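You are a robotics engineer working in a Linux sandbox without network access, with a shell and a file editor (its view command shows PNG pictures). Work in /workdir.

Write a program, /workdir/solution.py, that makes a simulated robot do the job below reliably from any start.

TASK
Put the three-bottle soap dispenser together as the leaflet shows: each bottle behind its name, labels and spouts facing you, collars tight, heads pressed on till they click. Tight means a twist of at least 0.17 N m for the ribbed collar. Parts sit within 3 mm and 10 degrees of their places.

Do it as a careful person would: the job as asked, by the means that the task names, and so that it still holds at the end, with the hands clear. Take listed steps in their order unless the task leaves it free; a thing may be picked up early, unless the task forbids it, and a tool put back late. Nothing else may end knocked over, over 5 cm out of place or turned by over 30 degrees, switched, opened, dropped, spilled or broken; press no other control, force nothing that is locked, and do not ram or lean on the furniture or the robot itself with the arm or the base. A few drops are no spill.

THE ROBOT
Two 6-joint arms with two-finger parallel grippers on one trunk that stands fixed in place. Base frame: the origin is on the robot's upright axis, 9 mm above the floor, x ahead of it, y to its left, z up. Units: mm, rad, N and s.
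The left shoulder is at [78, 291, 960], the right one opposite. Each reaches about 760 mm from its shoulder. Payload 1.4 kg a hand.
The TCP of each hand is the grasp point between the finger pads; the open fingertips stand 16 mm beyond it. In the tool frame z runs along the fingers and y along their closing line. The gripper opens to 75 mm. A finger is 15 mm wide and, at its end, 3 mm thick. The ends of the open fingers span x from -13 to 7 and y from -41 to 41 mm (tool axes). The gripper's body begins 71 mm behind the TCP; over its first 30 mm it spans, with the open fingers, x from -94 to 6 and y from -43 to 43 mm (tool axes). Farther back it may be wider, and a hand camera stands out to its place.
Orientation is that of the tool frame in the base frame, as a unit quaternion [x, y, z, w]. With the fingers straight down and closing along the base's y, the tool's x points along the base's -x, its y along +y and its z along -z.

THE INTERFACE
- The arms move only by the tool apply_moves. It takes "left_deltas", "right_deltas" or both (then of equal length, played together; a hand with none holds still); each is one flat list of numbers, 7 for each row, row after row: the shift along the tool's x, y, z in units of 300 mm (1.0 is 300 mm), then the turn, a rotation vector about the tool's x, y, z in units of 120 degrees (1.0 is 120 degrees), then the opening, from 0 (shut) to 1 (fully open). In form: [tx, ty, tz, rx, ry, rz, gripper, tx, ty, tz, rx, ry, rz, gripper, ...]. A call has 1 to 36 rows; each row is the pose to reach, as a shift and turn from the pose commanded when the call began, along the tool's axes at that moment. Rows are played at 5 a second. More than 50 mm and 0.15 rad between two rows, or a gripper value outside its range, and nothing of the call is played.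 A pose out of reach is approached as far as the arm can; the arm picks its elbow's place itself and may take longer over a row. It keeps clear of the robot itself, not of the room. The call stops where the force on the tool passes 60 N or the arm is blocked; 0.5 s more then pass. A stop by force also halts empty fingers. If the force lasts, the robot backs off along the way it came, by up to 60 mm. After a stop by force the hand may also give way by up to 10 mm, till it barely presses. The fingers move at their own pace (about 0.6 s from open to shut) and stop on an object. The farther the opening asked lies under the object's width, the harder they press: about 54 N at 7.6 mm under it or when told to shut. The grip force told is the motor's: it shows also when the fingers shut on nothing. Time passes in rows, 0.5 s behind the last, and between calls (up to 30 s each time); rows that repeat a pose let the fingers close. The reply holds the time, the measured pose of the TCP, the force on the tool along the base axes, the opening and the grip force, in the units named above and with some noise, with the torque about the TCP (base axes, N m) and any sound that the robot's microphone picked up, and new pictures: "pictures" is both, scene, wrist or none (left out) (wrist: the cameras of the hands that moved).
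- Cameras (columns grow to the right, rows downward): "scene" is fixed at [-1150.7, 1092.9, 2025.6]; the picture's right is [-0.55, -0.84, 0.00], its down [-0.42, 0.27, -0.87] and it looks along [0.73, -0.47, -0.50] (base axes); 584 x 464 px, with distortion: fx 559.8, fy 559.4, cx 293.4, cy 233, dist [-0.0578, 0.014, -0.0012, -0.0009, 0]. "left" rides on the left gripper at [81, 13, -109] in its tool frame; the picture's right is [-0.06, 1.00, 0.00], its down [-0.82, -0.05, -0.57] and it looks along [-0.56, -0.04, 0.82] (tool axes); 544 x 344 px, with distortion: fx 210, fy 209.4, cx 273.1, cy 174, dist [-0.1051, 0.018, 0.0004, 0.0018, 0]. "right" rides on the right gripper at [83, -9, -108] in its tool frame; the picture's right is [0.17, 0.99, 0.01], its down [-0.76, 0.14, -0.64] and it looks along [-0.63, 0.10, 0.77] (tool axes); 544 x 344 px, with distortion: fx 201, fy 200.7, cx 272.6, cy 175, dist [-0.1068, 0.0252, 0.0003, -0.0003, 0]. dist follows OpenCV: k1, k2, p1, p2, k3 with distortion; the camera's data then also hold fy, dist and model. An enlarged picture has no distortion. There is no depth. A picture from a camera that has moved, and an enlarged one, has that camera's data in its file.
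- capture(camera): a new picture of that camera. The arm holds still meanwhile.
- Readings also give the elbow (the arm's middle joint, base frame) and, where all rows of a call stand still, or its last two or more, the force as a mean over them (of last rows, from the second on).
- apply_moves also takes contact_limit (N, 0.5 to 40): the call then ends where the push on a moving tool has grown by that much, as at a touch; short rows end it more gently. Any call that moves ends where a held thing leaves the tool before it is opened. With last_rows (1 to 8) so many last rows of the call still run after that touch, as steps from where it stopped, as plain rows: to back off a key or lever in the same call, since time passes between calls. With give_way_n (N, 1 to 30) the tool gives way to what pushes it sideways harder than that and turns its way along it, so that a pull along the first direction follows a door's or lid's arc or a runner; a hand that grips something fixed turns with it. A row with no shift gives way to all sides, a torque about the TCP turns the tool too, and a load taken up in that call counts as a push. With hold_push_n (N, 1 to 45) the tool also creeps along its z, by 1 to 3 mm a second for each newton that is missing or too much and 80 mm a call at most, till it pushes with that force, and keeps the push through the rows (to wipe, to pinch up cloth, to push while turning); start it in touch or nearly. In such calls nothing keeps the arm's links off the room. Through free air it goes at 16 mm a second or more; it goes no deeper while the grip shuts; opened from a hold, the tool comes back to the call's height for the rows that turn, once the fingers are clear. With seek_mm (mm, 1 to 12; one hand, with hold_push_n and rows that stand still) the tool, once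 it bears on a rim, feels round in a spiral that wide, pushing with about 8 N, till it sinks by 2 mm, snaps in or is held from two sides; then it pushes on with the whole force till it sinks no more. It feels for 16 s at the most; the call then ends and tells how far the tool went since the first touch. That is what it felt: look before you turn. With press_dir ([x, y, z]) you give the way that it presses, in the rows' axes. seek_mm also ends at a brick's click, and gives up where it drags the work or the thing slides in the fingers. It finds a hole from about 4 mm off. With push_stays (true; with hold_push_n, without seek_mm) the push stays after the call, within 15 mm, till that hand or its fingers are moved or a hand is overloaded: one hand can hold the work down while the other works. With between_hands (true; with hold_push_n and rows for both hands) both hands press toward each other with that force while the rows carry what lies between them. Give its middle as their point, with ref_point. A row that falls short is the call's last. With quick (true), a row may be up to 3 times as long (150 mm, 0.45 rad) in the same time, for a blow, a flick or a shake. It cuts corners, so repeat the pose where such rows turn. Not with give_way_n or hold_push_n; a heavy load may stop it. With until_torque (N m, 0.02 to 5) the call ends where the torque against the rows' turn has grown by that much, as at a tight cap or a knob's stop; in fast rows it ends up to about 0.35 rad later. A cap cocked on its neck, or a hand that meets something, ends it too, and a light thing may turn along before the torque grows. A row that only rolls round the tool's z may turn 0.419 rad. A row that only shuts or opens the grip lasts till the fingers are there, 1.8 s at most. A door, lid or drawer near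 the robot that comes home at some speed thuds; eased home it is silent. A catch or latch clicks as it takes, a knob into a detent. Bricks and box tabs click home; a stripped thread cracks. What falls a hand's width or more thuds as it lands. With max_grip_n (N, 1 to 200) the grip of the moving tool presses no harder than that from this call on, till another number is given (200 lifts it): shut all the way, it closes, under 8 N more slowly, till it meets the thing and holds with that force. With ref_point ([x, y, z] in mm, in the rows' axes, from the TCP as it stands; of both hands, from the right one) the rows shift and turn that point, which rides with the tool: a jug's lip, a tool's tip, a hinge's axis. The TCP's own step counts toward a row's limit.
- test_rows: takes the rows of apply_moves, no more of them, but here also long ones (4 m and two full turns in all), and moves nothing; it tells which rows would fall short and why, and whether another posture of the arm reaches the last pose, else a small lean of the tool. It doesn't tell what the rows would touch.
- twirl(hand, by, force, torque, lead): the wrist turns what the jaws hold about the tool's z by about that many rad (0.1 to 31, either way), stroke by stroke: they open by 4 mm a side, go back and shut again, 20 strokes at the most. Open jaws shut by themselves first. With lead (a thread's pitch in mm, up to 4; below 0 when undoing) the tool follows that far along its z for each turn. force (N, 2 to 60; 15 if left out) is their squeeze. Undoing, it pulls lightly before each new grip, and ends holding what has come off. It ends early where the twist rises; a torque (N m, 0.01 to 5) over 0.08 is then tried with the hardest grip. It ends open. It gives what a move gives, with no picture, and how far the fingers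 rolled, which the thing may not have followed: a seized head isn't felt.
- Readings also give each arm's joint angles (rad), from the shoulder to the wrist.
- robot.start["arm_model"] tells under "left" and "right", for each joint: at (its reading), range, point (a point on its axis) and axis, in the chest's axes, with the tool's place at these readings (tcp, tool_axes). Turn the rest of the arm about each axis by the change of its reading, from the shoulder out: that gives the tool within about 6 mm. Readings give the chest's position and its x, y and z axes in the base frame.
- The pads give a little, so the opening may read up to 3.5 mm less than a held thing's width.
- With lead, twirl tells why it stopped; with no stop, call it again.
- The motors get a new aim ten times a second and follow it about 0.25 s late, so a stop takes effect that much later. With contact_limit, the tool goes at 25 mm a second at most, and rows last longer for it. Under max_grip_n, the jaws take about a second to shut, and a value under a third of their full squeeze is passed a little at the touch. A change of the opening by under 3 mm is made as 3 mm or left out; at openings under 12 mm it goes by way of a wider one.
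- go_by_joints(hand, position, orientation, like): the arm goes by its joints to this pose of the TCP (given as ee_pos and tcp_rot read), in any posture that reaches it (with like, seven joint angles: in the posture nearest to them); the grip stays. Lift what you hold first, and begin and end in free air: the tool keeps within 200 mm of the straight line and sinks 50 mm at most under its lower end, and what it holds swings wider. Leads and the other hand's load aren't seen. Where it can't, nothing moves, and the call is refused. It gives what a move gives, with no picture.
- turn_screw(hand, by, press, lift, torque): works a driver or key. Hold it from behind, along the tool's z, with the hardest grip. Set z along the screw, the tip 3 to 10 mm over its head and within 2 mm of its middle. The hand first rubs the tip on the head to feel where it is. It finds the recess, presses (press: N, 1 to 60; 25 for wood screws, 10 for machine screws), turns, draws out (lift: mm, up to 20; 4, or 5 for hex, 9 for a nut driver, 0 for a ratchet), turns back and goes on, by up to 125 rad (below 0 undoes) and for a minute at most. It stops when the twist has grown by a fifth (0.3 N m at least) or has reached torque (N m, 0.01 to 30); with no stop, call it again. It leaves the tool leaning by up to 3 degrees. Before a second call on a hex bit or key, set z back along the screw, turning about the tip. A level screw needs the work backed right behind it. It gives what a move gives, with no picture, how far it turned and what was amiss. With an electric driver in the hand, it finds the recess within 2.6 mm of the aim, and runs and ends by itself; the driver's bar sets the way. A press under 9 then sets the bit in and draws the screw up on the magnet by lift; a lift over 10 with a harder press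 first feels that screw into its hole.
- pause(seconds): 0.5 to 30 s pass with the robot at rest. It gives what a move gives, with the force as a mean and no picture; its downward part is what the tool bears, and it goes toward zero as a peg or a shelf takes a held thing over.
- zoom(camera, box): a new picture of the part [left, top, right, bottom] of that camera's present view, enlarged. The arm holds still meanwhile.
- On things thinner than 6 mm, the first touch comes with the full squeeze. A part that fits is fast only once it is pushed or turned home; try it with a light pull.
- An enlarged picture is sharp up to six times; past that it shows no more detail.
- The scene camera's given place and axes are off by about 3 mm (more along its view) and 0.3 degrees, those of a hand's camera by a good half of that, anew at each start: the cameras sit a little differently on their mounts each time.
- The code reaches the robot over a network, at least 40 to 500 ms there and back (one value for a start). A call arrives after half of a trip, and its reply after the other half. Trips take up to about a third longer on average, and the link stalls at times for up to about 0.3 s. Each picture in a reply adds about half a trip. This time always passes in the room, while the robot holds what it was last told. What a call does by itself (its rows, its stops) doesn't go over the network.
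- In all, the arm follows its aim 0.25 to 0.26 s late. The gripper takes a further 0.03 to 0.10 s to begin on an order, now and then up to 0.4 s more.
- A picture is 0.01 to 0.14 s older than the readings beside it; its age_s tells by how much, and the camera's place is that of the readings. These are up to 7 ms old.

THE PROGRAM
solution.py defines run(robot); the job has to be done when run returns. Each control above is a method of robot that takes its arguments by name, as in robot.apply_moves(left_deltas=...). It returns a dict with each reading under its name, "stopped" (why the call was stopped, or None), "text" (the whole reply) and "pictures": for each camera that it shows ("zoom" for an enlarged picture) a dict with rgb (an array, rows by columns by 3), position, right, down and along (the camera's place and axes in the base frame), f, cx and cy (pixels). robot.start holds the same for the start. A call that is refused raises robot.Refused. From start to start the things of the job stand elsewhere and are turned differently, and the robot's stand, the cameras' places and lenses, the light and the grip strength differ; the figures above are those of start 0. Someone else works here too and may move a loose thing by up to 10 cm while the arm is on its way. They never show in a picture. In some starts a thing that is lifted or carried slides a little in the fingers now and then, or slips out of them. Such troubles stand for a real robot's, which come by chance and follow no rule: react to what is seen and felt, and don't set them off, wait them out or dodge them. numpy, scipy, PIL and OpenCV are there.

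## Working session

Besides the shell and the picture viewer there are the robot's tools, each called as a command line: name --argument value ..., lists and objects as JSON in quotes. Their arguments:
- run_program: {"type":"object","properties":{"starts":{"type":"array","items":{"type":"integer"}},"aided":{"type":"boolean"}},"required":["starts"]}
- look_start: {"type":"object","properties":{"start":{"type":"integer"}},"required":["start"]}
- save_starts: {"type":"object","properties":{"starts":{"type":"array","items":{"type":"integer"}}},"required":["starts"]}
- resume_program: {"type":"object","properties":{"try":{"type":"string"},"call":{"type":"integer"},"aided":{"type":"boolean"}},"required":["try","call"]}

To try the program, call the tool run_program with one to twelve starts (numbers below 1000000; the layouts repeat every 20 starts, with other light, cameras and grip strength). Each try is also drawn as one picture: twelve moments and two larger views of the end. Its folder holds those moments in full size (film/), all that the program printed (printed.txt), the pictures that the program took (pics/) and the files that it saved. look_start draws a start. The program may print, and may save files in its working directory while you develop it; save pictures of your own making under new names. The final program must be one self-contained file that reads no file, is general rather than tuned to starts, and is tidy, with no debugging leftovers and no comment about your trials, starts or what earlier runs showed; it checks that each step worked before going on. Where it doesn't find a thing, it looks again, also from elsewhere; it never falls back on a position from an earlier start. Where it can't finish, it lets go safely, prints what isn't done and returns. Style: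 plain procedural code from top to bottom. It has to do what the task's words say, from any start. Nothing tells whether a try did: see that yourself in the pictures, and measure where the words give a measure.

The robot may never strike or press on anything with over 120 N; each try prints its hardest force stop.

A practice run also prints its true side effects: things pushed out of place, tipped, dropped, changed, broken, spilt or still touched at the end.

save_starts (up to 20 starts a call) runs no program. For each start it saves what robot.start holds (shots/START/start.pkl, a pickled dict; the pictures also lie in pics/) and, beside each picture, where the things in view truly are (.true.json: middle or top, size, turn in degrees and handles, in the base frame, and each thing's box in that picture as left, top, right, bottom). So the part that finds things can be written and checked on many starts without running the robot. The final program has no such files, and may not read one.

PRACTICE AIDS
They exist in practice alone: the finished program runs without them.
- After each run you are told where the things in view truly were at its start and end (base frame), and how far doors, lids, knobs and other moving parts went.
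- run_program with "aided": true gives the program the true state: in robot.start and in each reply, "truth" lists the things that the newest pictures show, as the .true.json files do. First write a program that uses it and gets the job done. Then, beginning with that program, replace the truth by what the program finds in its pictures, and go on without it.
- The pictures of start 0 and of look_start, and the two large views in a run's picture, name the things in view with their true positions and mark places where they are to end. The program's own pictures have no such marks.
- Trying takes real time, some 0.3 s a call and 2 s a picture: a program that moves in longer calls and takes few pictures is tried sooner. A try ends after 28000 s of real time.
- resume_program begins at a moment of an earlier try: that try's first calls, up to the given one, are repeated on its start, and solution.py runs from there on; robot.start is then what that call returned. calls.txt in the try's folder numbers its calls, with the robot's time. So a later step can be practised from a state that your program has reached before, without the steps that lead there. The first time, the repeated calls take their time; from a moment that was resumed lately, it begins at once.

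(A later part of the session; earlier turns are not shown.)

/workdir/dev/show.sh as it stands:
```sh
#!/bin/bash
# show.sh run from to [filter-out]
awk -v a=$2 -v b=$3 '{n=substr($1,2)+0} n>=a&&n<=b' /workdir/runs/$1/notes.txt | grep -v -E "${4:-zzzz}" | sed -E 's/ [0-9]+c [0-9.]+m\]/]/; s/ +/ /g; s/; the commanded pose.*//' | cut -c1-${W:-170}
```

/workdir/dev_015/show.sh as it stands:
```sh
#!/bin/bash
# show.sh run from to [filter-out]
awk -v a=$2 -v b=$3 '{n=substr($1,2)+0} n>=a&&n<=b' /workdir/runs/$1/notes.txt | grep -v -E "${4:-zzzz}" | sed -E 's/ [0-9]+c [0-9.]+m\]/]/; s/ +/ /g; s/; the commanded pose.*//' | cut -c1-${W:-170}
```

```bash
cd /workdir && cat dev/build.py; grep "CHECKPOINT\|TROUBLE" runs/016_start307/notes.txt | cut -c1-100 | sed -n 5,12p;  n=$(grep "STEP right stem" runs/016_start307/notes.txt | head -1 | sed -E 's/\[([0-9]+).*/\1/'); W=160 dev/show.sh 016_start307 $((n)) $((n+48))
```

```text
import sys,base64,zlib,re
final=sys.argv[1]=='final'
mods=['kin','cam','edges','kit','track','plan','move','see','stock','work']+(['fasten','main'] if final else sys.argv[1].split(','))
src=''.join(open(f'/workdir/dev/{m}.py').read() for m in mods)
if final: src=''.join(l for l in src.splitlines(True) if not l.rstrip().endswith('#dev'))
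if len(sys.argv)>2: src+='\nCHECKPOINT=%r\n'%base64.b64encode(zlib.compress(open(sys.argv[2],'rb').read()))
open('/workdir/solution.py','w').write(src); compile(src,'s','exec')
[149 346s 56c 8.4m] CHECKPOINT STEP right stem
[213 546s 64c 17.0m] TROUBLE the stem doesn't go home
[231 589s 65c 18.8m] CHECKPOINT STEP right stem
[260 644s 68c 20.0m] CHECKPOINT STEP middle stem
[288 699s 72c 21.2m] CHECKPOINT STEP left stem
[292 712s 72c 21.3m] TROUBLE the stem isn't where it was
[292 712s 72c 21.3m] CHECKPOINT STEP left stem
[299 733s 77c 21.6m] TROUBLE the stem isn't where it was
[149 346s] CONFIRM plate [-0.41 0.08 0.09 0.42 0.07 -0.11] quality 0.88
[149 346s] true neck plate [ -0. 0. 114.42 0. ] tilt 0 ERR [-0.41 0.06 0.07] -0.1
[149 346s] CHECKPOINT STEP right stem
[149 346s] PLAN stem right cost 1.43 lean 1.0 True [347.83 103.25 4.26 -0.45 6.76 179.86] [ 68. 0. 31.2 -0. -0. -150. ]
[153 361s] again stem [ 0.53 2.12 0.15 1.36 0.1 -0. ] quality 0.78
[153 361s] miss [ 3.3 -1.07 -45.87 1.38 -0.44 0.12] True
[156 367s] again stem [ 0.08 -0.12 0.1 -0.13 -0.02 0. ] quality 0.75
[156 367s] miss [-0.75 -0.62 0.75 -0.15 0.01 -0.04] True
[157 371s] closed 12.0 60.2 [-0.83 0.88 -0.78 0.07 -0.03 0.03]
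[158 372s] lifted 14 [ 3.23 1.56 15.52] [ 0.79 -1.71 8.61] [-2.9 -1.4 -3.7]
[159 374s] lifted 28 [ 2.61 1.19 12.6 ] [ 0.55 -1.29 25.7 ] [-3.7 -1. -2.3]
[160 375s] lifted 42 [ 2.55 1.26 13.04] [ 0.67 -1.55 39.28] [-0.8 -0.8 -2.4]
[161 377s] lifted 80 [ 1.03 0.46 13.97] [ 0.28 -0.7 76.02] [-1.1 -1.2 -3.9]
[162 379s] lifted 125 [ 0.24 0.41 13.49] [ 0.5 -0.86 121.63] [-1.1 0.9 -3.9]
[167 384s] grip [-1.72 -0.23 0.52 -0.11 -1.82 0. ] cam [ 0.37 -0.26 0.11 0.04 0.04 -0.02] [[75, 118], [112, 165], [21, 47], [41, 90]] True 11.7
[167 384s] true pump stem [ 70.92 0.38 150.11 52. ] tilt 3 ERR [-0.16 -0.61 -0.95] 
[168 392s] hover [-0.9 -1.11 0.45 -0.14 0.11 0.13]
[169 395s] hover [-0.73 0.57 0.68 0.04 0.08 0.14]
[170 399s] down 62.0 [-20.19 28.65 47.89 6.26 4.36 -0.15] [-2.9 -2.4 9.3]
[171 407s] felt 62.0 [-5. 9.35 51.77 1.41 0.95 -0.37] [2.6 1.4 0.4]
[172 410s] hover [-4.46 10.06 93.9 1.72 0.9 -0.39]
[173 414s] down 62.0 [-20.71 27.25 47.85 6.28 4.42 0.13] [-4.6 -4.7 9.5]
[174 419s] felt 62.0 [-4.7 8.52 51.67 1.42 0.71 0.03] [2.7 1.9 1. ]
[179 422s] grip [-0.61 -0.15 0.42 0.14 -0.02 0.07] cam [ 0.22 -0.18 0.08 0.02 0.02 -0.02] [[68, 110], [98, 150], [20, 40], [65, 93]] True 11.9
[179 422s] true pump stem [ 65.6 6.69 126.85 45. ] tilt 3 ERR [-0.44 -0.23 -1.46] 
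[180 430s] hover [ -3.48 7.66 102.81 1.35 0.68 -0.02]
[181 434s] down 62.0 [-18.99 24.93 48.05 5.87 4.33 0.16] [-0.2 -1.5 10.1]
[182 439s] felt 62.0 [-5.48 10.35 52.15 1.6 0.91 -0.24] [3.7 3.1 1.6]
[183 442s] hover [-5.18 10.7 93.67 1.73 1.03 -0.21]
[184 447s] down 62.0 [-18.63 27.36 48.08 6.2 4.45 -0.04] [ 0.6 0. 10.2]
[185 452s] felt 62.0 [-5.48 9.97 51.45 1.49 1. -0.26] [3.6 3.1 1. ]
[186 455s] hover [-5.63 10.33 92.62 1.74 0.97 -0.08]
[187 459s] down 62.0 [-19.02 25.12 47.17 5.96 4.23 0.06] [-1. -1.6 10.5]
[188 465s] felt 62.0 [-4.17 8.51 52.34 1.41 0.77 -0.25] [-1.3 -0.6 -1. ]
[193 468s] grip [ 0.48 -0. 0.42 -0. 0.63 0.01] cam [ 0.25 -0.14 0.16 0.05 0.05 -0.05] [[66, 106], [104, 151], [14, 36], [57, 88]] True 12.3
[193 468s] true pump stem [ 65.78 7.73 126.85 45. ] tilt 2 ERR [ 0.07 -0.39 -1.53] 
[194 476s] hover [ -2.93 7.65 101.88 1.23 0.56 -0.32]
[195 480s] down 62.0 [-17.78 26.49 53.48 6.78 4.4 -0.03] [ 0.3 0.3 11.4]
[196 487s] felt 62.0 [-0.82 7.89 57.65 1.4 0.44 -0.42] [5. 3.2 1.2]
[197 490s] hover [-1.18 7.7 98.05 1.35 0.49 -0.07]
```

```bash
cd /workdir && ls dev && wc -l dev/*.py solution.py && cat dev/fasten.py
```

```text
all.py
ba2.py
ba3.py
ba4.py
build.py
calls.py
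cam.py
collect.py
dry.py
e0.py
e1.py
e2.py
e3.py
ea.py
ed.py
edges.py
exp0.py
exp1.py
fasten.py
geo.py
harness.py
kin.py
kit.py
lint.py
main.py
mont.py
move.py
off.py
off2.py
plan.py
replay.py
see.py
show.sh
stock.py
survey.py
track.py
truth.py
work.py
    20 dev/all.py
    88 dev/ba2.py
    23 dev/ba3.py
    33 dev/ba4.py
     7 dev/build.py
    15 dev/calls.py
    18 dev/cam.py
    15 dev/collect.py
    96 dev/dry.py
    83 dev/e0.py
   104 dev/e1.py
    36 dev/e2.py
    45 dev/e3.py
    31 dev/ea.py
     6 dev/ed.py
   207 dev/edges.py
    30 dev/exp0.py
    13 dev/exp1.py
   111 dev/fasten.py
    35 dev/geo.py
    60 dev/harness.py
   105 dev/kin.py
    21 dev/kit.py
    10 dev/lint.py
   108 dev/main.py
    15 dev/mont.py
   167 dev/move.py
   102 dev/off.py
     6 dev/off2.py
   147 dev/plan.py
    54 dev/replay.py
   251 dev/see.py
   137 dev/stock.py
    39 dev/survey.py
   254 dev/track.py
     8 dev/truth.py
   215 dev/work.py
  1801 solution.py
  4516 total


# A collar's height when it is screwed home, its thread's pitch, and the twist to be read, of which the joints' friction may be 0.2 N m.
TIGHT_Z, LEAD, TWIST = 125.7, 3.0, 0.4


def plan_twist(thing):
    """The hand and the hold with which a collar is best screwed down, and the angle of one stroke."""
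    tools, _ = holds("collar", 4)
    plans = []
    for hand in ARMS:
        costs = worst = hold_costs(hand, thing, at_height(thing["T"], TIGHT_Z), 4)
        for span in range(1, 23):
            worst = np.maximum(worst, np.roll(costs, -span, 0))
            plans.append((worst.min() + 60 / span, hand, tools[np.unravel_index(worst.argmin(), worst.shape)], span * 2 * np.pi / len(tools)))
    cost, *plan = min(plans, key=lambda entry: entry[0])
    note('TWIST PLAN', cost, plan[0], 'lean', np.arccos(-plan[1][2, 2]), np.degrees(plan[2]))  #dev
    if not np.isfinite(cost):
        raise Failed("no way is found to turn the collar")
    return plan


def swing(hand, T, tool, start, end, push=0.0, twist=0.0):
    """Joint angles that take a hold round the axis of a part at T, from one angle to another."""
    angles = np.linspace(start, end, int(abs(end - start) / 0.12) + 2)
    path = joints_for(hand, np.array([T @ pose(rot(2, angle)) @ tool for angle in angles]))
    return [q + FRICTION * np.tanh(step / 0.002) + bearing(hand, q, T[:3, 3], push, twist) for q, step in zip(path[1:], np.diff(path, axis=0))]


def follow_collar(thing, hand):
    """Looks how far down its thread a collar has come."""
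    T, quality = match(thing, look(hand, extent("collar", thing["T"])), thing["T"], 1.0, free=True)
    note('  collar', T[:3, 3], 'expected', thing["T"][:3, 3], 'quality %.2f' % quality); tell(thing, T)  #dev
    if quality > 0.4:
        seen = np.clip(T[:3, 3] - [thing["seat"], 0, 0], (-2, -2, TIGHT_Z), (2, 2, HOME["collar"])) + [thing["seat"], 0, 0]
        thing["T"] = pose(thing["T"][:3, :3], (thing["T"][:3, 3] + 2 * seen) / 3)


def turn_collar(thing, hand, tool, start, end, twist):
    """Makes one stroke, but not on against the seat. Gives the twists read on the way and the angle reached."""
    twists, pieces = [], 1 if thing["T"][2, 3] > TIGHT_Z + 4.5 else int(np.ceil((start - end) / 0.9))
    step = (start - end) / pieces
    for angle in np.linspace(start, end, pieces + 1)[1:]:
        twists.append(play(hand, swing(hand, thing["T"], tool, angle + step, angle, 2.5, twist))[hand + "_ft_torque"][2])
        thing["T"] = at_height(thing["T"], max(thing["T"][2, 3] - LEAD * step / (2 * np.pi), TIGHT_Z))
        note('  stroke %.2f' % angle, between(thing["T"], hand_pose(hand) @ inv(tool))[:3], ARMS[hand]["width"], STATE["robot"].last[hand + "_finger_force"], STATE["robot"].last[hand + "_ft_torque"], ARMS[hand]["force"])  #dev
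        if twists[-1] >= TWIST or np.linalg.norm(between(thing["T"], hand_pose(hand) @ inv(tool))[:2]) > 5.5:
            break
    return twists, angle


def tighten(thing):
    """Screws a collar down with a grip that slips once it is tight, in long strokes and then in short ones, till the full twist is felt twice."""
    hand, tool, span = plan_twist(thing)
    watch(other(hand), thing["T"][:3, 3], [thing["T"] @ pose(rot(2, part * span)) @ tool for part in (0, 1, 0.5)])
    travel(hand, raised(thing["T"] @ pose(rot(2, span)) @ tool, 45), opening=48)
    grip, twists, start, seated = 20, [], span, False
    for number in range(int(32 / span) + 8):
        if number % 2 == 0:
            follow_collar(thing, hand)
        home_in(hand, thing["T"] @ pose(rot(2, start)) @ tool, 1)
        squeeze(hand, 0, grip)
        if not 28 < ARMS[hand]["width"] / scale() < 37:
            raise Failed("the collar isn't gripped")
        felt, angle = turn_collar(thing, hand, tool, start, span - start, TWIST * seated)
        twists += felt
        if sum(twist >= TWIST for twist in twists[-4:]) >= 2:
            thing.update(hand=hand, width=34)
            let_go(thing, thing["T"])
            confirm(thing, hand, at_height(thing["T"], TIGHT_Z))
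            return
        if (seated and twists[-1] < TWIST) or number * span > 26:
            grip = min(grip + 8, 52)
        seated = max(twists[-2:]) > 0.3
        start = span / 2 + 0.3 if seated else span
        play(hand, [ARMS[hand]["q"]] * 4, 48)
        settle(hand, thing["T"] @ pose(rot(2, start)) @ tool, swing(hand, thing["T"], tool, angle, start))
    raise Failed("the collar doesn't get tight")


def press(thing, goal):
    """Presses the held head onto its stem till it clicks."""
    for _ in range(3):
        if thing["clicked"]:
            return
        shove(thing, goal, 57)
    if not thing["clicked"]:
        raise Failed("the head doesn't click")


def aim_spout(thing):
    """Turns a head on its stem till its spout points to the front."""
    tools, _ = holds("head")
    for _ in range(4):
        goal = pose(p=thing["T"][:3, 3])
        yaw = between(goal, thing["T"])[5]
        if abs(yaw) < 0.1:
            return
        costs = {hand: hold_costs(hand, thing, thing["T"]) + hold_costs(hand, thing, goal) + own_costs("head") for hand in ARMS}
        hand = min(ARMS, key=lambda hand: costs[hand].min())
        tool = tools.reshape(-1, 4, 4)[costs[hand].argmin()]
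        watch(other(hand), goal[:3, 3], [goal @ tool])
        travel(hand, raised(thing["T"] @ tool, 45), opening=44)
        look(hand)
        settle(hand, thing["T"] @ tool)
        squeeze(hand, 0, 25)
        settle(hand, goal @ tool, swing(hand, goal, tool, yaw, 0))
        thing.update(hand=hand, width=26)
        let_go(thing, goal)
        confirm(thing, hand, goal)
    raise Failed("the spout doesn't turn to the front")
```

```bash
cd /workdir && cat dev/work.py
```

```text
# The height at which a part meets the dispenser, those at which it may catch on its way down, and the one at which it rests.
ENTRY = {"bottle": 48.0, "plate": 136.2, "stem": 136.2, "collar": 169.2, "head": 169.2}
LEDGES = {"bottle": [48.0], "plate": [136.2, 130.0], "stem": [62.0], "collar": [144.5], "head": [169.6]}
HOME = {"bottle": 14.4, "plate": 114.4, "stem": 31.2, "collar": 136.3, "head": 158.0}


def at_height(T, z):
    return raised(T, z - T[2, 3])


def watch(hand, point, tools):
    """Puts a hand where it sees a point from the front while the other hand works at these poses."""
    busy = [joints_for(other(hand), raised(tool, rise)) for tool in tools for rise in (0, 130)]

    def penalty(eyes):
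        across, back, up = unit(eyes) @ tools[-1][:3, 1], unit(eyes)[:, 1], unit(eyes)[:, 2]
        return np.linalg.norm(eyes, axis=1) / 200 - 1.5 * np.abs(across) + 2 * (up - 0.5) ** 2 + 8 * np.maximum(back + 0.5, 0)

    travel(hand, viewpoint(hand, point, (280, 350, 420, 500, 600, 700), busy, penalty), opening=80)


def home_in(hand, T, tries):
    for _ in range(tries):
        if np.linalg.norm(between(hand_pose(hand), T)[:3]) > 1.5:
            settle(hand, T)


def lift(hand, heights):
    """Draws the held part straight up by stages, and works it loose where it sticks."""
    # A leaning hand draws back as it pulls upward, which would wedge a part in its seat.
    ahead = hand_pose(hand)[:3, 2] * [1, 1, 0]
    start, stuck = pose(p=2.5 * ahead) @ hand_pose(hand), 0
    for height in heights:
        while True:
            play(hand, straight(hand, raised(start, height), start=at_height(start, hand_pose(hand)[2, 3])))
            note('  lifted', height, lag(hand), between(start, hand_pose(hand))[:3], ARMS[hand]["force"])  #dev
            if lag(hand)[2] < 24:
                break
            doubt_kit(6)
            stuck += 1
            start = pose(p=rot(2, (-1) ** stuck) @ ahead * 2) @ start
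            play(hand, quiver(joints_for(hand, at_height(start, hand_pose(hand)[2, 3] - 3))))
            if stuck > 3:
                raise Failed("the part sticks")


def take(thing, plan):
    """Finds a part again from above it and from round it, grips it and lifts it."""
    hand, kind = plan["hand"], thing["kind"]
    planned = thing["T"]
    travel(hand, raised(planned @ plan["tool"], 45), opening=plan["opening"])
    for doubt, tries in ((6, 1), (2, 2)):
        views = look(hand, extent(kind, thing["T"]))
        find_again(thing, views, doubt)
        check_stock(views[0])
        tool = thing["T"] @ plan["tool"]
        if np.linalg.norm(between(planned, thing["T"]) / ([12] * 3 + [0.25] * 3)) > 1:
            raise Failed(f"the {kind} lies differently")
        note('  miss', between(hand_pose(hand), tool) * [1, 1, 1, 57, 57, 57], ARMS[hand]["placed"])  #dev
        home_in(hand, tool, tries)
    squeeze(hand, 0)
    width = ARMS[hand]["width"] / scale()
    note('  closed', round(width, 1), STATE["robot"].last[hand + "_finger_force"], p6(inv(hand_pose(hand)) @ tool))  #dev
    if not plan["width"] - 5 < width < plan["width"] + 3:
        raise Failed(f"the {kind} isn't gripped")
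    centring = pose(p=apply(inv(hand_pose(hand)) @ tool, PAD) * [0, -1, 0])
    thing.update(hand=hand, grip=centring @ inv(hand_pose(hand)) @ thing["T"], width=width)
    ARMS[hand]["doubt"] = 1.0
    doubt_kit(1)
    lift(hand, (14, 28, 42, 80, LIFT[kind]) if kind == "stem" else [LIFT[kind]])


def let_go(thing, T):
    """Leaves a part at this pose and draws the hand away upward."""
    hand = thing.pop("hand")
    thing["T"] = T
    play(hand, [ARMS[hand]["q"]] * 2)
    squeeze(hand, thing["width"] + 14)
    ARMS[hand]["doubt"] = 1.0
    doubt_kit(1)
    play(hand, straight(hand, raised(hand_pose(hand), 45)))


def set_down(thing, T):
    hand = thing["hand"]
    settle(hand, raised(T, 3) @ inv(thing["grip"]))
    play(hand, straight(hand, raised(T, -2) @ inv(thing["grip"]), 2))
    let_go(thing, at_height(pose(T[:3, :3], where(thing)[:3, 3]), T[2, 3]))


def fetch(thing, goal):
    """Brings a part over its goal, by way of a resting place if need be. Gives the goal as it is to be turned, and the views of it."""
    kind = thing["kind"]
    for _ in range(4):
        plan = plan_move(thing, goal)
        hand, to = plan["hand"], plan["to"]
        note('PLAN', kind, hand, 'cost %.2f lean %.1f' % (plan["cost"], plan["lean"]), plan["last"], p6(thing["T"]), p6(to))  #dev
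        if not np.isfinite(plan["cost"]):
            break
        spot = at_height(to, min(ENTRY[kind], 130))[:3, 3] if plan["last"] else to[:3, 3]
        watch(other(hand), spot, [thing["T"] @ plan["tool"], to @ plan["tool"]])
        take(thing, plan)
        over = at_height(to, ENTRY[kind] + 15) if plan["last"] else raised(to, 20)
        travel(hand, over @ inv(thing["grip"]))
        if parked(other(hand)):
            watch(other(hand), spot, [to @ plan["tool"]])
        views = measure_grip(thing, extent(kind, over, raised(to, -25 if kind == "head" else 0)))
        if plan["last"]:
            return to, views
        set_down(thing, to)
        thing["rests"] = thing.get("rests", 0) + 1
    raise Failed(f"no way is found to move the {kind}")


def feel(thing, goal, radius):
    """Rubs the held part to and fro across its goal under a light push."""
    hand, here = thing["hand"], at_height(goal, where(thing)[2, 3])
    k, heading = np.arange(14), STATE["dice"].uniform(0, 2 * np.pi)
    sway = radius * np.sin(0.9 * k)
    steps = np.c_[sway * np.cos(heading + 0.25 * k), sway * np.sin(heading + 0.25 * k), np.zeros((14, 3)), 0.008 * radius * np.sin(1.4 * k)]
    path = joints_for(hand, np.array([shifted(here, step) @ inv(thing["grip"]) for step in steps]))
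    tremor = 2.2 * FRICTION * STATE["dice"].choice([-1, 1], 6) * (-1.0) ** k[:, None]
    play(hand, list(np.vstack([path + tremor, quiver(path[0])[4:]]) + bearing(hand, path[0], here[:3, 3], 2.0)))


def shove(thing, goal, most):
    """Presses the held part down harder and harder, up to a force or till it clicks, and eases off."""
    hand, here, clicks = thing["hand"], at_height(goal, where(thing)[2, 3]), STATE["clicks"]
    q = joints_for(hand, here @ inv(thing["grip"]))
    push = bearing(hand, q, here[:3, 3], 1.0)
    try:
        for force in range(8, most + 1, 7):
            play(hand, quiver(q + force * push)[4:], burst=7)
            note('  press', force, between(goal, where(thing)) * [1, 1, 1, 57, 57, 57], ARMS[hand]["width"], ARMS[hand]["force"])  #dev
            if STATE["clicks"] > clicks or here[2, 3] - where(thing)[2, 3] > 14 + 0.8 * force:
                break
        play(hand, [q + force * push / 2] + quiver(q + push)[4:], burst=7)
    except Failed as trouble:
        print("While pressing:", trouble)
    thing["clicked"] = STATE["clicks"] > clicks
    note('  shoved', thing["clicked"], between(goal, where(thing)) * [1, 1, 1, 57, 57, 57], ARMS[hand]["width"])  #dev


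def sink(thing, goal, ledge, passed):
    """Lowers the held part to a height and pushes it past another. Where it catches, it feels about or comes down anew."""
    hand, kind = thing["hand"], thing["kind"]
    for attempt in range(10):
        aim = at_height(pose(p=(*STATE["dice"].normal(0, 0.1 * attempt, 2), 0)) @ goal, ledge - 1.5)
        if attempt:
            settle(hand, at_height(aim, max(where(thing)[2, 3], ledge) + 3) @ inv(thing["grip"]))
            note('  hover', between(goal, where(thing)) * [1, 1, 1, 57, 57, 57])  #dev
        path = straight(hand, aim @ inv(thing["grip"]), max(1.5, (where(thing)[2, 3] - ledge) / 12))
        push = bearing(hand, path[-1], aim[:3, 3], 2.5)
        play(hand, path + [path[-1] + push * part for part in (0.3, 0.6, 1)])
        note('  down', ledge, between(at_height(goal, ledge), where(thing)) * [1, 1, 1, 57, 57, 57], ARMS[hand]["force"])  #dev
        if where(thing)[2, 3] > passed:
            feel(thing, aim, 1.5 + attempt % 3)
            note('  felt', ledge, between(at_height(goal, ledge), where(thing)) * [1, 1, 1, 57, 57, 57], ARMS[hand]["force"])  #dev
        if kind == "head":
            shove(thing, goal, 22)
        *aside, height = centre(kind, where(thing)) - centre(kind, at_height(goal, passed))
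        if thing.get("clicked") or (height < 0 and np.hypot(*aside) < 6 - 0.2 * height):
            return
        if attempt % 3 == 1:
            settle(hand, at_height(goal, max(where(thing)[2, 3], ledge) + 3) @ inv(thing["grip"]))
            measure_grip(thing, extent(kind, where(thing), goal))
    raise Failed(f"the {kind} doesn't go home")


def insert(thing, goal):
    kind, hand = thing["kind"], thing["hand"]
    over = at_height(goal, ENTRY[kind] + 3)
    for _ in range(3):
        settle(hand, over @ inv(thing["grip"]))
        note('  hover', between(over, where(thing)) * [1, 1, 1, 57, 57, 57])  #dev
        if np.linalg.norm(between(over, where(thing))[:3]) < 1.5:
            break
    for ledge in LEDGES[kind]:
        if where(thing)[2, 3] > ledge - 3:
            sink(thing, goal, ledge, ledge - (3.2 if kind == "head" else 2.5))
    if kind != "head":
        sink(thing, goal, HOME[kind], HOME[kind] + 1.5)


def confirm(thing, hand, goal):
    """Checks with both cameras, and in doubt also from elsewhere, that a part sits at its goal."""
    kind = thing["kind"]
    points = extent(kind, goal, raised(goal, 10))
    views = [view for arm in (hand, other(hand)) for view in look(arm, points) if ARMS[arm]["placed"]]
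    for side in (0, -1, 1):
        if side or not views:
            view = inspect(centre(kind, goal), lambda eyes: unit(eyes) @ [2 * side, 2, 0])
            views = views[-2:] + ([view, enlarge(view, points)] if view else [])
        T, quality = match(thing, views, goal, 2, free=True) if views else (goal, 0)
        off = np.linalg.norm(centre(kind, T) - centre(kind, goal))
        note('CONFIRM', kind, between(goal, T) * [1, 1, 1, 57, 57, 57], 'quality %.2f' % quality); tell(thing, T)  #dev
        if quality > 0.35 and off < (4.5 if kind == "collar" else 3) and T[:3, 2] @ goal[:3, 2] > np.cos(0.12):
            thing["T"] = pose(rot(2, between(goal, T)[5]) @ goal[:3, :3], goal[:3, 3])
            return
    if quality < 0.35 and "seat" not in thing:
        lose(thing)
    thing["T"] = T
    raise Failed(f"the {kind} isn't seen in its place")


def stem_axis(seat, views):
    """Where the top of a seat's stem truly stands."""
    stem = next(thing for thing in of_kind("stem") if thing.get("seat") == seat)
    T, quality = match(stem, views, stem["T"], 1.5)
    note('  stem', apply(T, (0, 0, 130)), 'quality %.2f' % quality); tell(stem, T)  #dev
    if quality > 0.35 and np.linalg.norm(apply(T, (0, 0, 130))[:2] - [seat, 0]) < 4:
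        stem["T"] = T
    return apply(stem["T"], (0, 0, 130))[:2]
```

```bash
cd /workdir && cat dev/main.py dev/harness.py dev/stock.py
```

```text
def choose(kind, seat):
    """The part for a seat: of the bottles the one with its tag's colour, else the loose one that has given least trouble."""
    if kind == "bottle":
        if kind in missing():
            raise Failed("a bottle isn't found")
        if "tags" not in STATE:
            STATE["tags"] = read_tags()
        rank = (STATE["tags"] < STATE["tags"][SEATS.index(seat)]).sum()
        return sorted(of_kind(kind), key=lambda thing: thing["tint"][1])[rank]
    loose = [thing for thing in of_kind(kind) if "seat" not in thing]
    if not loose:
        raise Failed(f"a {kind} isn't found")
    return min(loose, key=lambda thing: (np.linalg.norm(thing["T"][:2, 3] - [seat, 0]) > 30, thing.get("tries", 0), -thing["T"][0, 3]))


def mount(kind, seat):
    """Puts one part in its place and fastens it."""
    thing = next((thing for thing in of_kind(kind) if thing.get("seat") == seat), None)
    if thing is None:
        if kind in missing() or "lost" in STATE:
            take_stock(STATE.pop("lost", None))
        thing = choose(kind, seat)
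        thing["tries"] = thing.get("tries", 0) + 1
        if kind == "bottle":
            find_label(thing)
        goal, views = fetch(thing, pose(p=(seat, 0, HOME[kind])))
        hand = thing["hand"]
        if kind in ("collar", "head"):
            goal[:2, 3] = stem_axis(seat, views)
        if kind == "bottle":
            read_labels(views[1::2])
            note('  signs', thing["signs"])  #dev
            if where(thing)[0, 0] < 0.7:
                raise Failed("the bottle's label isn't in front")
        insert(thing, goal)
        if kind == "head":
            press(thing, goal)
            thing["seat"] = seat
        let_go(thing, goal)
        confirm(thing, hand, goal)
        thing["seat"] = seat
    if kind == "collar":
        tighten(thing)
    if kind == "head":
        aim_spout(thing)
    thing["done"] = True


def free_hands():
    """Puts back what a hand still holds, and lifts empty hands off the work."""
    for attempt in range(3):
        try:
            for thing in [thing for thing in THINGS if thing.get("hand")]:
                hand, over = thing["hand"], raised(thing["T"], 0.9 * LIFT[thing["kind"]])
                squeeze(hand, 0)
                if ARMS[hand]["width"] < 3:
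                    lose(thing)
                    continue
                travel(hand, over @ inv(thing["grip"]))
                if attempt == 0:
                    measure_grip(thing, extent(thing["kind"], over))
                    settle(hand, over @ inv(thing["grip"]))
                set_down(thing, thing["T"])
            for hand, arm in ARMS.items():
                if gaps(hand_pose(hand), hand_balls(hand, arm["width"]), obstacles()).min() < 20:
                    play(hand, [arm["q"]])
                    squeeze(hand, arm["width"] / scale() + (14 if arm["opening"] == 0 else 0))
                    play(hand, straight(hand, raised(hand_pose(hand), 45)))
            return
        except Failed as trouble:
            print("While freeing the hands:", trouble)


def run(robot):
    robot = Logged(robot)  #dev
    reset(robot)
    steps = [(kind, seat) for kind in COUNTS for seat in ((0.0,) if kind == "plate" else SEATS[::-1])]
    failures = dict.fromkeys(steps, 0)

    def undone():
        return [(kind, seat) for kind, seat in steps if not any(thing.get("done") and thing["seat"] == seat for thing in of_kind(kind))]

    def name(step):
        return f"{('left', 'middle', 'right')[SEATS.index(step[1])]} {step[0]}"

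    try:
        begin()
        while undone() and failures[undone()[0]] < 6:
            step = undone()[0]
            checkpoint('STEP ' + name(step))  #dev
            try:
                mount(*step)
            except Failed as trouble:
                print(f"Trouble with the {name(step)}: {trouble}")
                note('TROUBLE', trouble)  #dev
                failures[step] += 1
                if sum(failures.values()) > 8: return  #dev
                free_hands()
        final()  #dev
        for hand in ARMS:
            park(hand)
    except Failed as trouble:
        print("Stopped:", trouble)
    except TimeCap: pass  #dev
    print("Not done: " + ", ".join(map(name, undone())) if undone() else "The dispenser is put together.")
    note('END', undone())  #dev


import pickle, time, base64, zlib
np.set_printoptions(precision=2, suppress=True, linewidth=220)
T0 = time.time()
CAP = 78
class TimeCap(Exception): pass
class Logged:
    offline = False
    def __init__(self, robot):
        self.r = robot; self.Refused = robot.Refused; self.start = robot.start; self.n = 0
        self.f = open('log.pkl', 'wb'); self.put('start', {}, robot.start); self.last = robot.start; self.truth = robot.start.get('truth'); self.t = 0
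    def put(self, name, kw, r):
        r = dict(r); r['pictures'] = {c: dict(p, rgb=cv2.imencode('.png', p['rgb'])[1].tobytes()) for c, p in r['pictures'].items()}
        pickle.dump((name, kw, r), self.f); self.f.flush()
    def __getattr__(self, name):
        def f(**kw):
            r = getattr(self.r, name)(**kw); self.n += 1; self.put(name, kw, r); self.last = r
            if r.get('truth'): self.truth = r['truth']
            self.t = r.get('time_s', self.t)
            if time.time() - T0 > CAP * 60: note('TIME CAP'); raise TimeCap()
            extra = [l for l in r['text'].split('\n') if not l.startswith(('left', 'right', 'chest', 'time_s', 'stops so far'))]
            if extra and name not in ('zoom', 'capture'): note('TEXT', name, extra)
            return r
        return f
def note(*a):
    r = STATE.get('robot')
    print(f'[{r.n} {r.t:.0f}s {time.process_time():.0f}c {(time.time() - T0) / 60:.1f}m]', *a, file=open('notes.txt', 'a') if not r.offline else None)
def checkpoint(tag):
    r = STATE['robot']; note('CHECKPOINT', tag)
    if not r.offline: pickle.dump(({k: v for k, v in STATE.items() if k not in ('robot',)}, {h: {k: v for k, v in a.items() if k != 'views'} for h, a in ARMS.items()}, THINGS), open(f'cp_{r.n}.pkl', 'wb'))
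def restore(robot):
    s, a, t = pickle.loads(zlib.decompress(base64.b64decode(CHECKPOINT)))
    STATE.update(s, robot=robot); ARMS.update(a); THINGS[:] = t
def p6(T): return np.r_[T[:3, 3], np.degrees(logm(T[:3, :3]))]
def true_parts(tr):
    out = []
    B = [t for t in tr if t['name'] == 'dispenser holder']
    if 'K' not in STATE and B: STATE['K'] = pose(rot(2, np.radians(B[0]['yaw'])), B[0]['centre'][:2] + [B[0]['foot_top_z'][0]])
    K = STATE.get('K', to_base(EYE))
    for t in tr:
        for n, c in (('bottle', (0, 0, 61)), ('plate', (0, 0, 3)), ('collar', (0, 0, 8)), ('head', (0, -10.5, 10.5)), ('stem', (0, 0, 68.75))):
            if t['name'].endswith(n) and t['name'].split()[0] in ('square', 'neck', 'ribbed', 'pump'):
                T = pose(K[:3, :3].T @ rot(2, np.radians(t['yaw'])), apply(inv(K), t['centre']) / scale())
                out.append(dict(kind=n, T=T @ pose(p=-np.array(c)), name=t['name'], tilt=t['tilt'], c=c, at=T[:3, 3]))
    return out
def tell(thing, T=None):
    if not STATE['robot'].truth: return
    T = where(thing) if T is None else T
    c = [t for t in true_parts(STATE['robot'].truth) if t['kind'] == thing['kind']]
    if c:
        t = min(c, key=lambda t: np.linalg.norm(t['at'] - apply(T, t['c'])))
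        note('      true', t['name'][-22:], p6(t['T'])[[0, 1, 2, 5]], 'tilt', t['tilt'], 'ERR', apply(T, t['c']) - t['at'], round(p6(inv(t['T']) @ T)[5], 1) if thing['kind'] in ('bottle', 'head', 'plate') else '')
def final():
    r = STATE['robot']
    if r.truth:
        call('capture', camera='scene')
        note('FINAL', ' | '.join('%s %s t%s' % (t['name'].split()[-2][:4] + t['kind'][:2], p6(t['T'])[[0, 1, 2, 5]].round(1), t['tilt']) for t in true_parts(r.truth)))
def spout_test():
    t = [t for t in of_kind('head') if t.get('done')][0]; t['T'] = t['T'] @ pose(rot(2, 0.3)); note('SPOUT TEST'); aim_spout(t)


# The parts in the leaflet's order, and the ways in which each may be found lying.
COUNTS = {"bottle": 3, "plate": 1, "stem": 3, "collar": 3, "head": 3}
RESTS = {
    "bottle": [EYE],
    "plate": [pose(p=(0, 0, 12))],
    "stem": [pose(p=(0, 0, 5))] + [pose(rot(2, a) @ rot(0, 0.1), (0, 0, 109)) @ pose(p=(0, 0, -105)) for a in np.arange(6) * np.pi / 3],
    "collar": [EYE],
    "head": [EYE],
}


def begin():
    """Calibrates the hands' cameras and finds the kit."""
    pictures = STATE["robot"].start["pictures"]
    for hand, arm in ARMS.items():
        view = make_view(pictures[hand])
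        tips = to_pixels(view, apply(inv(camera_pose(view)) @ arm["read"], [(-5, -40, 0), (-5, 40, 0)]))
        calibrate_mount(hand, [pictures[hand]] + [zoom(hand, view, tip + [(-70, -45), (70, 45)]) for tip in tips])
    if find_kit(make_view(pictures["scene"]), camera_pose(pictures["scene"]), (4, 0.006)):
        return
    for swing in (0.0, 0.6):
        for hand, arm in ARMS.items():
            play(hand, [np.array([-swing * SIDE[hand], 0, 1.4, 1.3, 0, 0])])
            scene, picture = (call("capture", camera=camera)["pictures"][camera] for camera in ("scene", hand))
            if find_kit(make_view(scene), camera_pose(scene), (4, 0.006)) or find_kit(make_view(picture, hand), true_pose(hand) @ arm["mount"], (8, 0.07)):
                return
    raise Failed("the kit isn't found")


def inspect(point, penalty):
    """A wide view of a point from the nearer hand, from a direction for which the penalty is low. None if the view can't be placed."""
    hand = "left" if to_base(pose(p=point))[1, 3] > 60 * np.sign(point[0]) else "right"
    if np.linalg.norm((hand_pose(other(hand))[:3, 3] - point)[:2]) < 330:
        park(other(hand))
    travel(hand, viewpoint(hand, point, (300, 350, 400), penalty=penalty), opening=80)
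    view = look(hand)[0]
    note('inspect', hand, point, view["T"][:3, 3], ARMS[hand]["placed"])  #dev
    return view if ARMS[hand]["placed"] else None


def missing():
    return [kind for kind, count in COUNTS.items() if len(of_kind(kind)) < count]


def lose(thing):
    STATE["lost"] = where(thing)[:2, 3]
    THINGS[:] = [known for known in THINGS if known is not thing]
    note('LOST', thing["kind"], STATE["lost"])  #dev


def discover(view, kind, rests, middle):
    """Adds the parts of a kind that a view shows round a place and that an enlarged picture bears out."""
    probe = {"kind": kind}
    guesses = [match(probe, [view], T, 4) for rest in rests for T in search(view, probe, rest, middle, (200, 200))]
    for T, quality in sorted(guesses, key=lambda guess: -guess[1])[:8]:
        inside = np.vstack([CORE[kind], 0.7 * extent(kind, EYE) + 0.3 * centre(kind, EYE)])
        room = gaps(T, np.c_[inside, np.zeros(len(inside))], [entry for entry in standing()[1:] if entry[0] is not RACK or kind != "stem"])
        if kind in missing() and quality > 0.35 and room.min() > 0 and shown(view, probe, T) > (0.35 if kind == "stem" else 0.7):
            views = [view, enlarge(view, extent(kind, T))]
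            T, close = match(probe, views, T, 2)
            note('  candidate', kind, p6(T), 'quality %.2f %.2f' % (quality, close), tint(views[0], probe, T))  #dev
            if close > (0.62 if kind in ("bottle", "plate") else 0.5):
                THINGS.append({"kind": kind, "T": T, "tint": tint(view, probe, T)})
                read_labels(views[1:])
                tell(THINGS[-1])  #dev


def take_stock(lost=None):
    """Looks where it has looked least, and first round the place of a lost part, till no part is missing."""
    grid = np.array([(x, y, z) for x in range(-510, 511, 30) for y in range(-240, 181, 30) for z in (10.0, 120.0)])
    need = np.where((np.abs(grid[:, :2]) < MAT[0]["high"][:2]).all(1) & (np.abs(grid[:, 0]) > 140), 1.0, 0.1)
    if lost is not None:
        need = 0.03 + np.exp(-np.sum((grid[:, :2] - lost) ** 2, 1) / 130 ** 2)
    near = np.exp(-np.sum((grid[:, None, :2] - grid[:, :2]) ** 2, -1) / 110 ** 2)
    for number in range(14):
        if not missing():
            return
        best, side = (near @ need).argmax(), STATE["dice"].normal(0, 0.15 * number, 2)
        spot = grid[best, :2]
        view = inspect(np.array([*spot, 40.0]), lambda eyes: unit(eyes) @ [*side, -3])
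        need *= 1 - 0.5 * near[best]
        if view:
            for kind in missing():
                discover(view, kind, RESTS[kind][:1 if lost is None and number < 4 else None], spot)
            need[in_sight(view, grid, standing()) & (np.abs(grid[:, :2] - spot) < 180).all(1)] *= 0.15


def check_stock(view):
    """Forgets the loose parts that a view doesn't show where they were."""
    for thing in [thing for thing in THINGS if "seat" not in thing and not thing.get("hand")]:
        T = thing["T"]
        if np.linalg.norm(view["T"][:3, 3] - T[:3, 3]) < 400 and shown(view, thing, T) > 0.9 and match(thing, [view], T, 3)[1] < 0.4:
            if match(thing, [view, enlarge(view, extent(thing["kind"], T))], T, 7)[1] < 0.4:
                lose(thing)
                raise Failed(f"a {thing['kind']} has been moved")


def find_label(thing):
    """Looks at a bottle from other sides till it is clear which face bears the label."""
    for attempt in range(5):
        unseen = np.flatnonzero(thing["signs"] == thing["signs"][0])
        if len(unseen) == 1:
            return
        normals = np.array([thing["T"][:3, :3] @ rot(2, k * np.pi / 2 + 0.3 * attempt * (-1) ** attempt) @ [0, -1, 0] for k in unseen])
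        view = inspect(apply(thing["T"], (0, 0, 70)), lambda eyes: -8 * np.clip(unit(eyes) @ normals.T, 0, 0.5).sum(1) - 2 * unit(eyes)[:, 2])
        if view:
            views = [view, enlarge(view, extent("bottle", thing["T"]))]
            find_again(thing, views, 4)
            read_labels(views)
            note('  signs', thing["signs"]); tell(thing)  #dev


def find_again(thing, views, doubt):
    T, quality = match(thing, views, thing["T"], doubt)
    note('  again', thing["kind"], between(thing["T"], T) * [1, 1, 1, 57, 57, 57], 'quality %.2f' % quality)  #dev
    if quality < 0.42:
        lose(thing)
        raise Failed(f"the {thing['kind']} isn't where it was")
    thing["T"] = T


def read_tags():
    """How red each seat's name tag is. A tag has the colour of the bottle that bears its name."""
    tags = [np.array([(x + dx, -30, z) for dx in range(-25, 26, 2) for z in range(26, 37, 2)], float) for x in SEATS]
    for x in (0, -80, 80):
        view = inspect(np.array([x, -30.0, 30]), lambda eyes: 6 * np.maximum(unit(eyes)[:, 1], -0.6))
        if view:
            close = enlarge(view, np.vstack(tags))
            colours = [colour(close, points, standing()) for points in tags]
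            if all(seen is not None for seen in colours):
                redness = np.array([red - green for red, green, _ in colours])
                note('tags', redness, np.array(colours)[:, 1], [thing["tint"] for thing in of_kind("bottle")])  #dev
                if np.diff(np.sort(redness)).min() > 0.08:
                    return redness
    raise Failed("the name tags can't be told apart")
```

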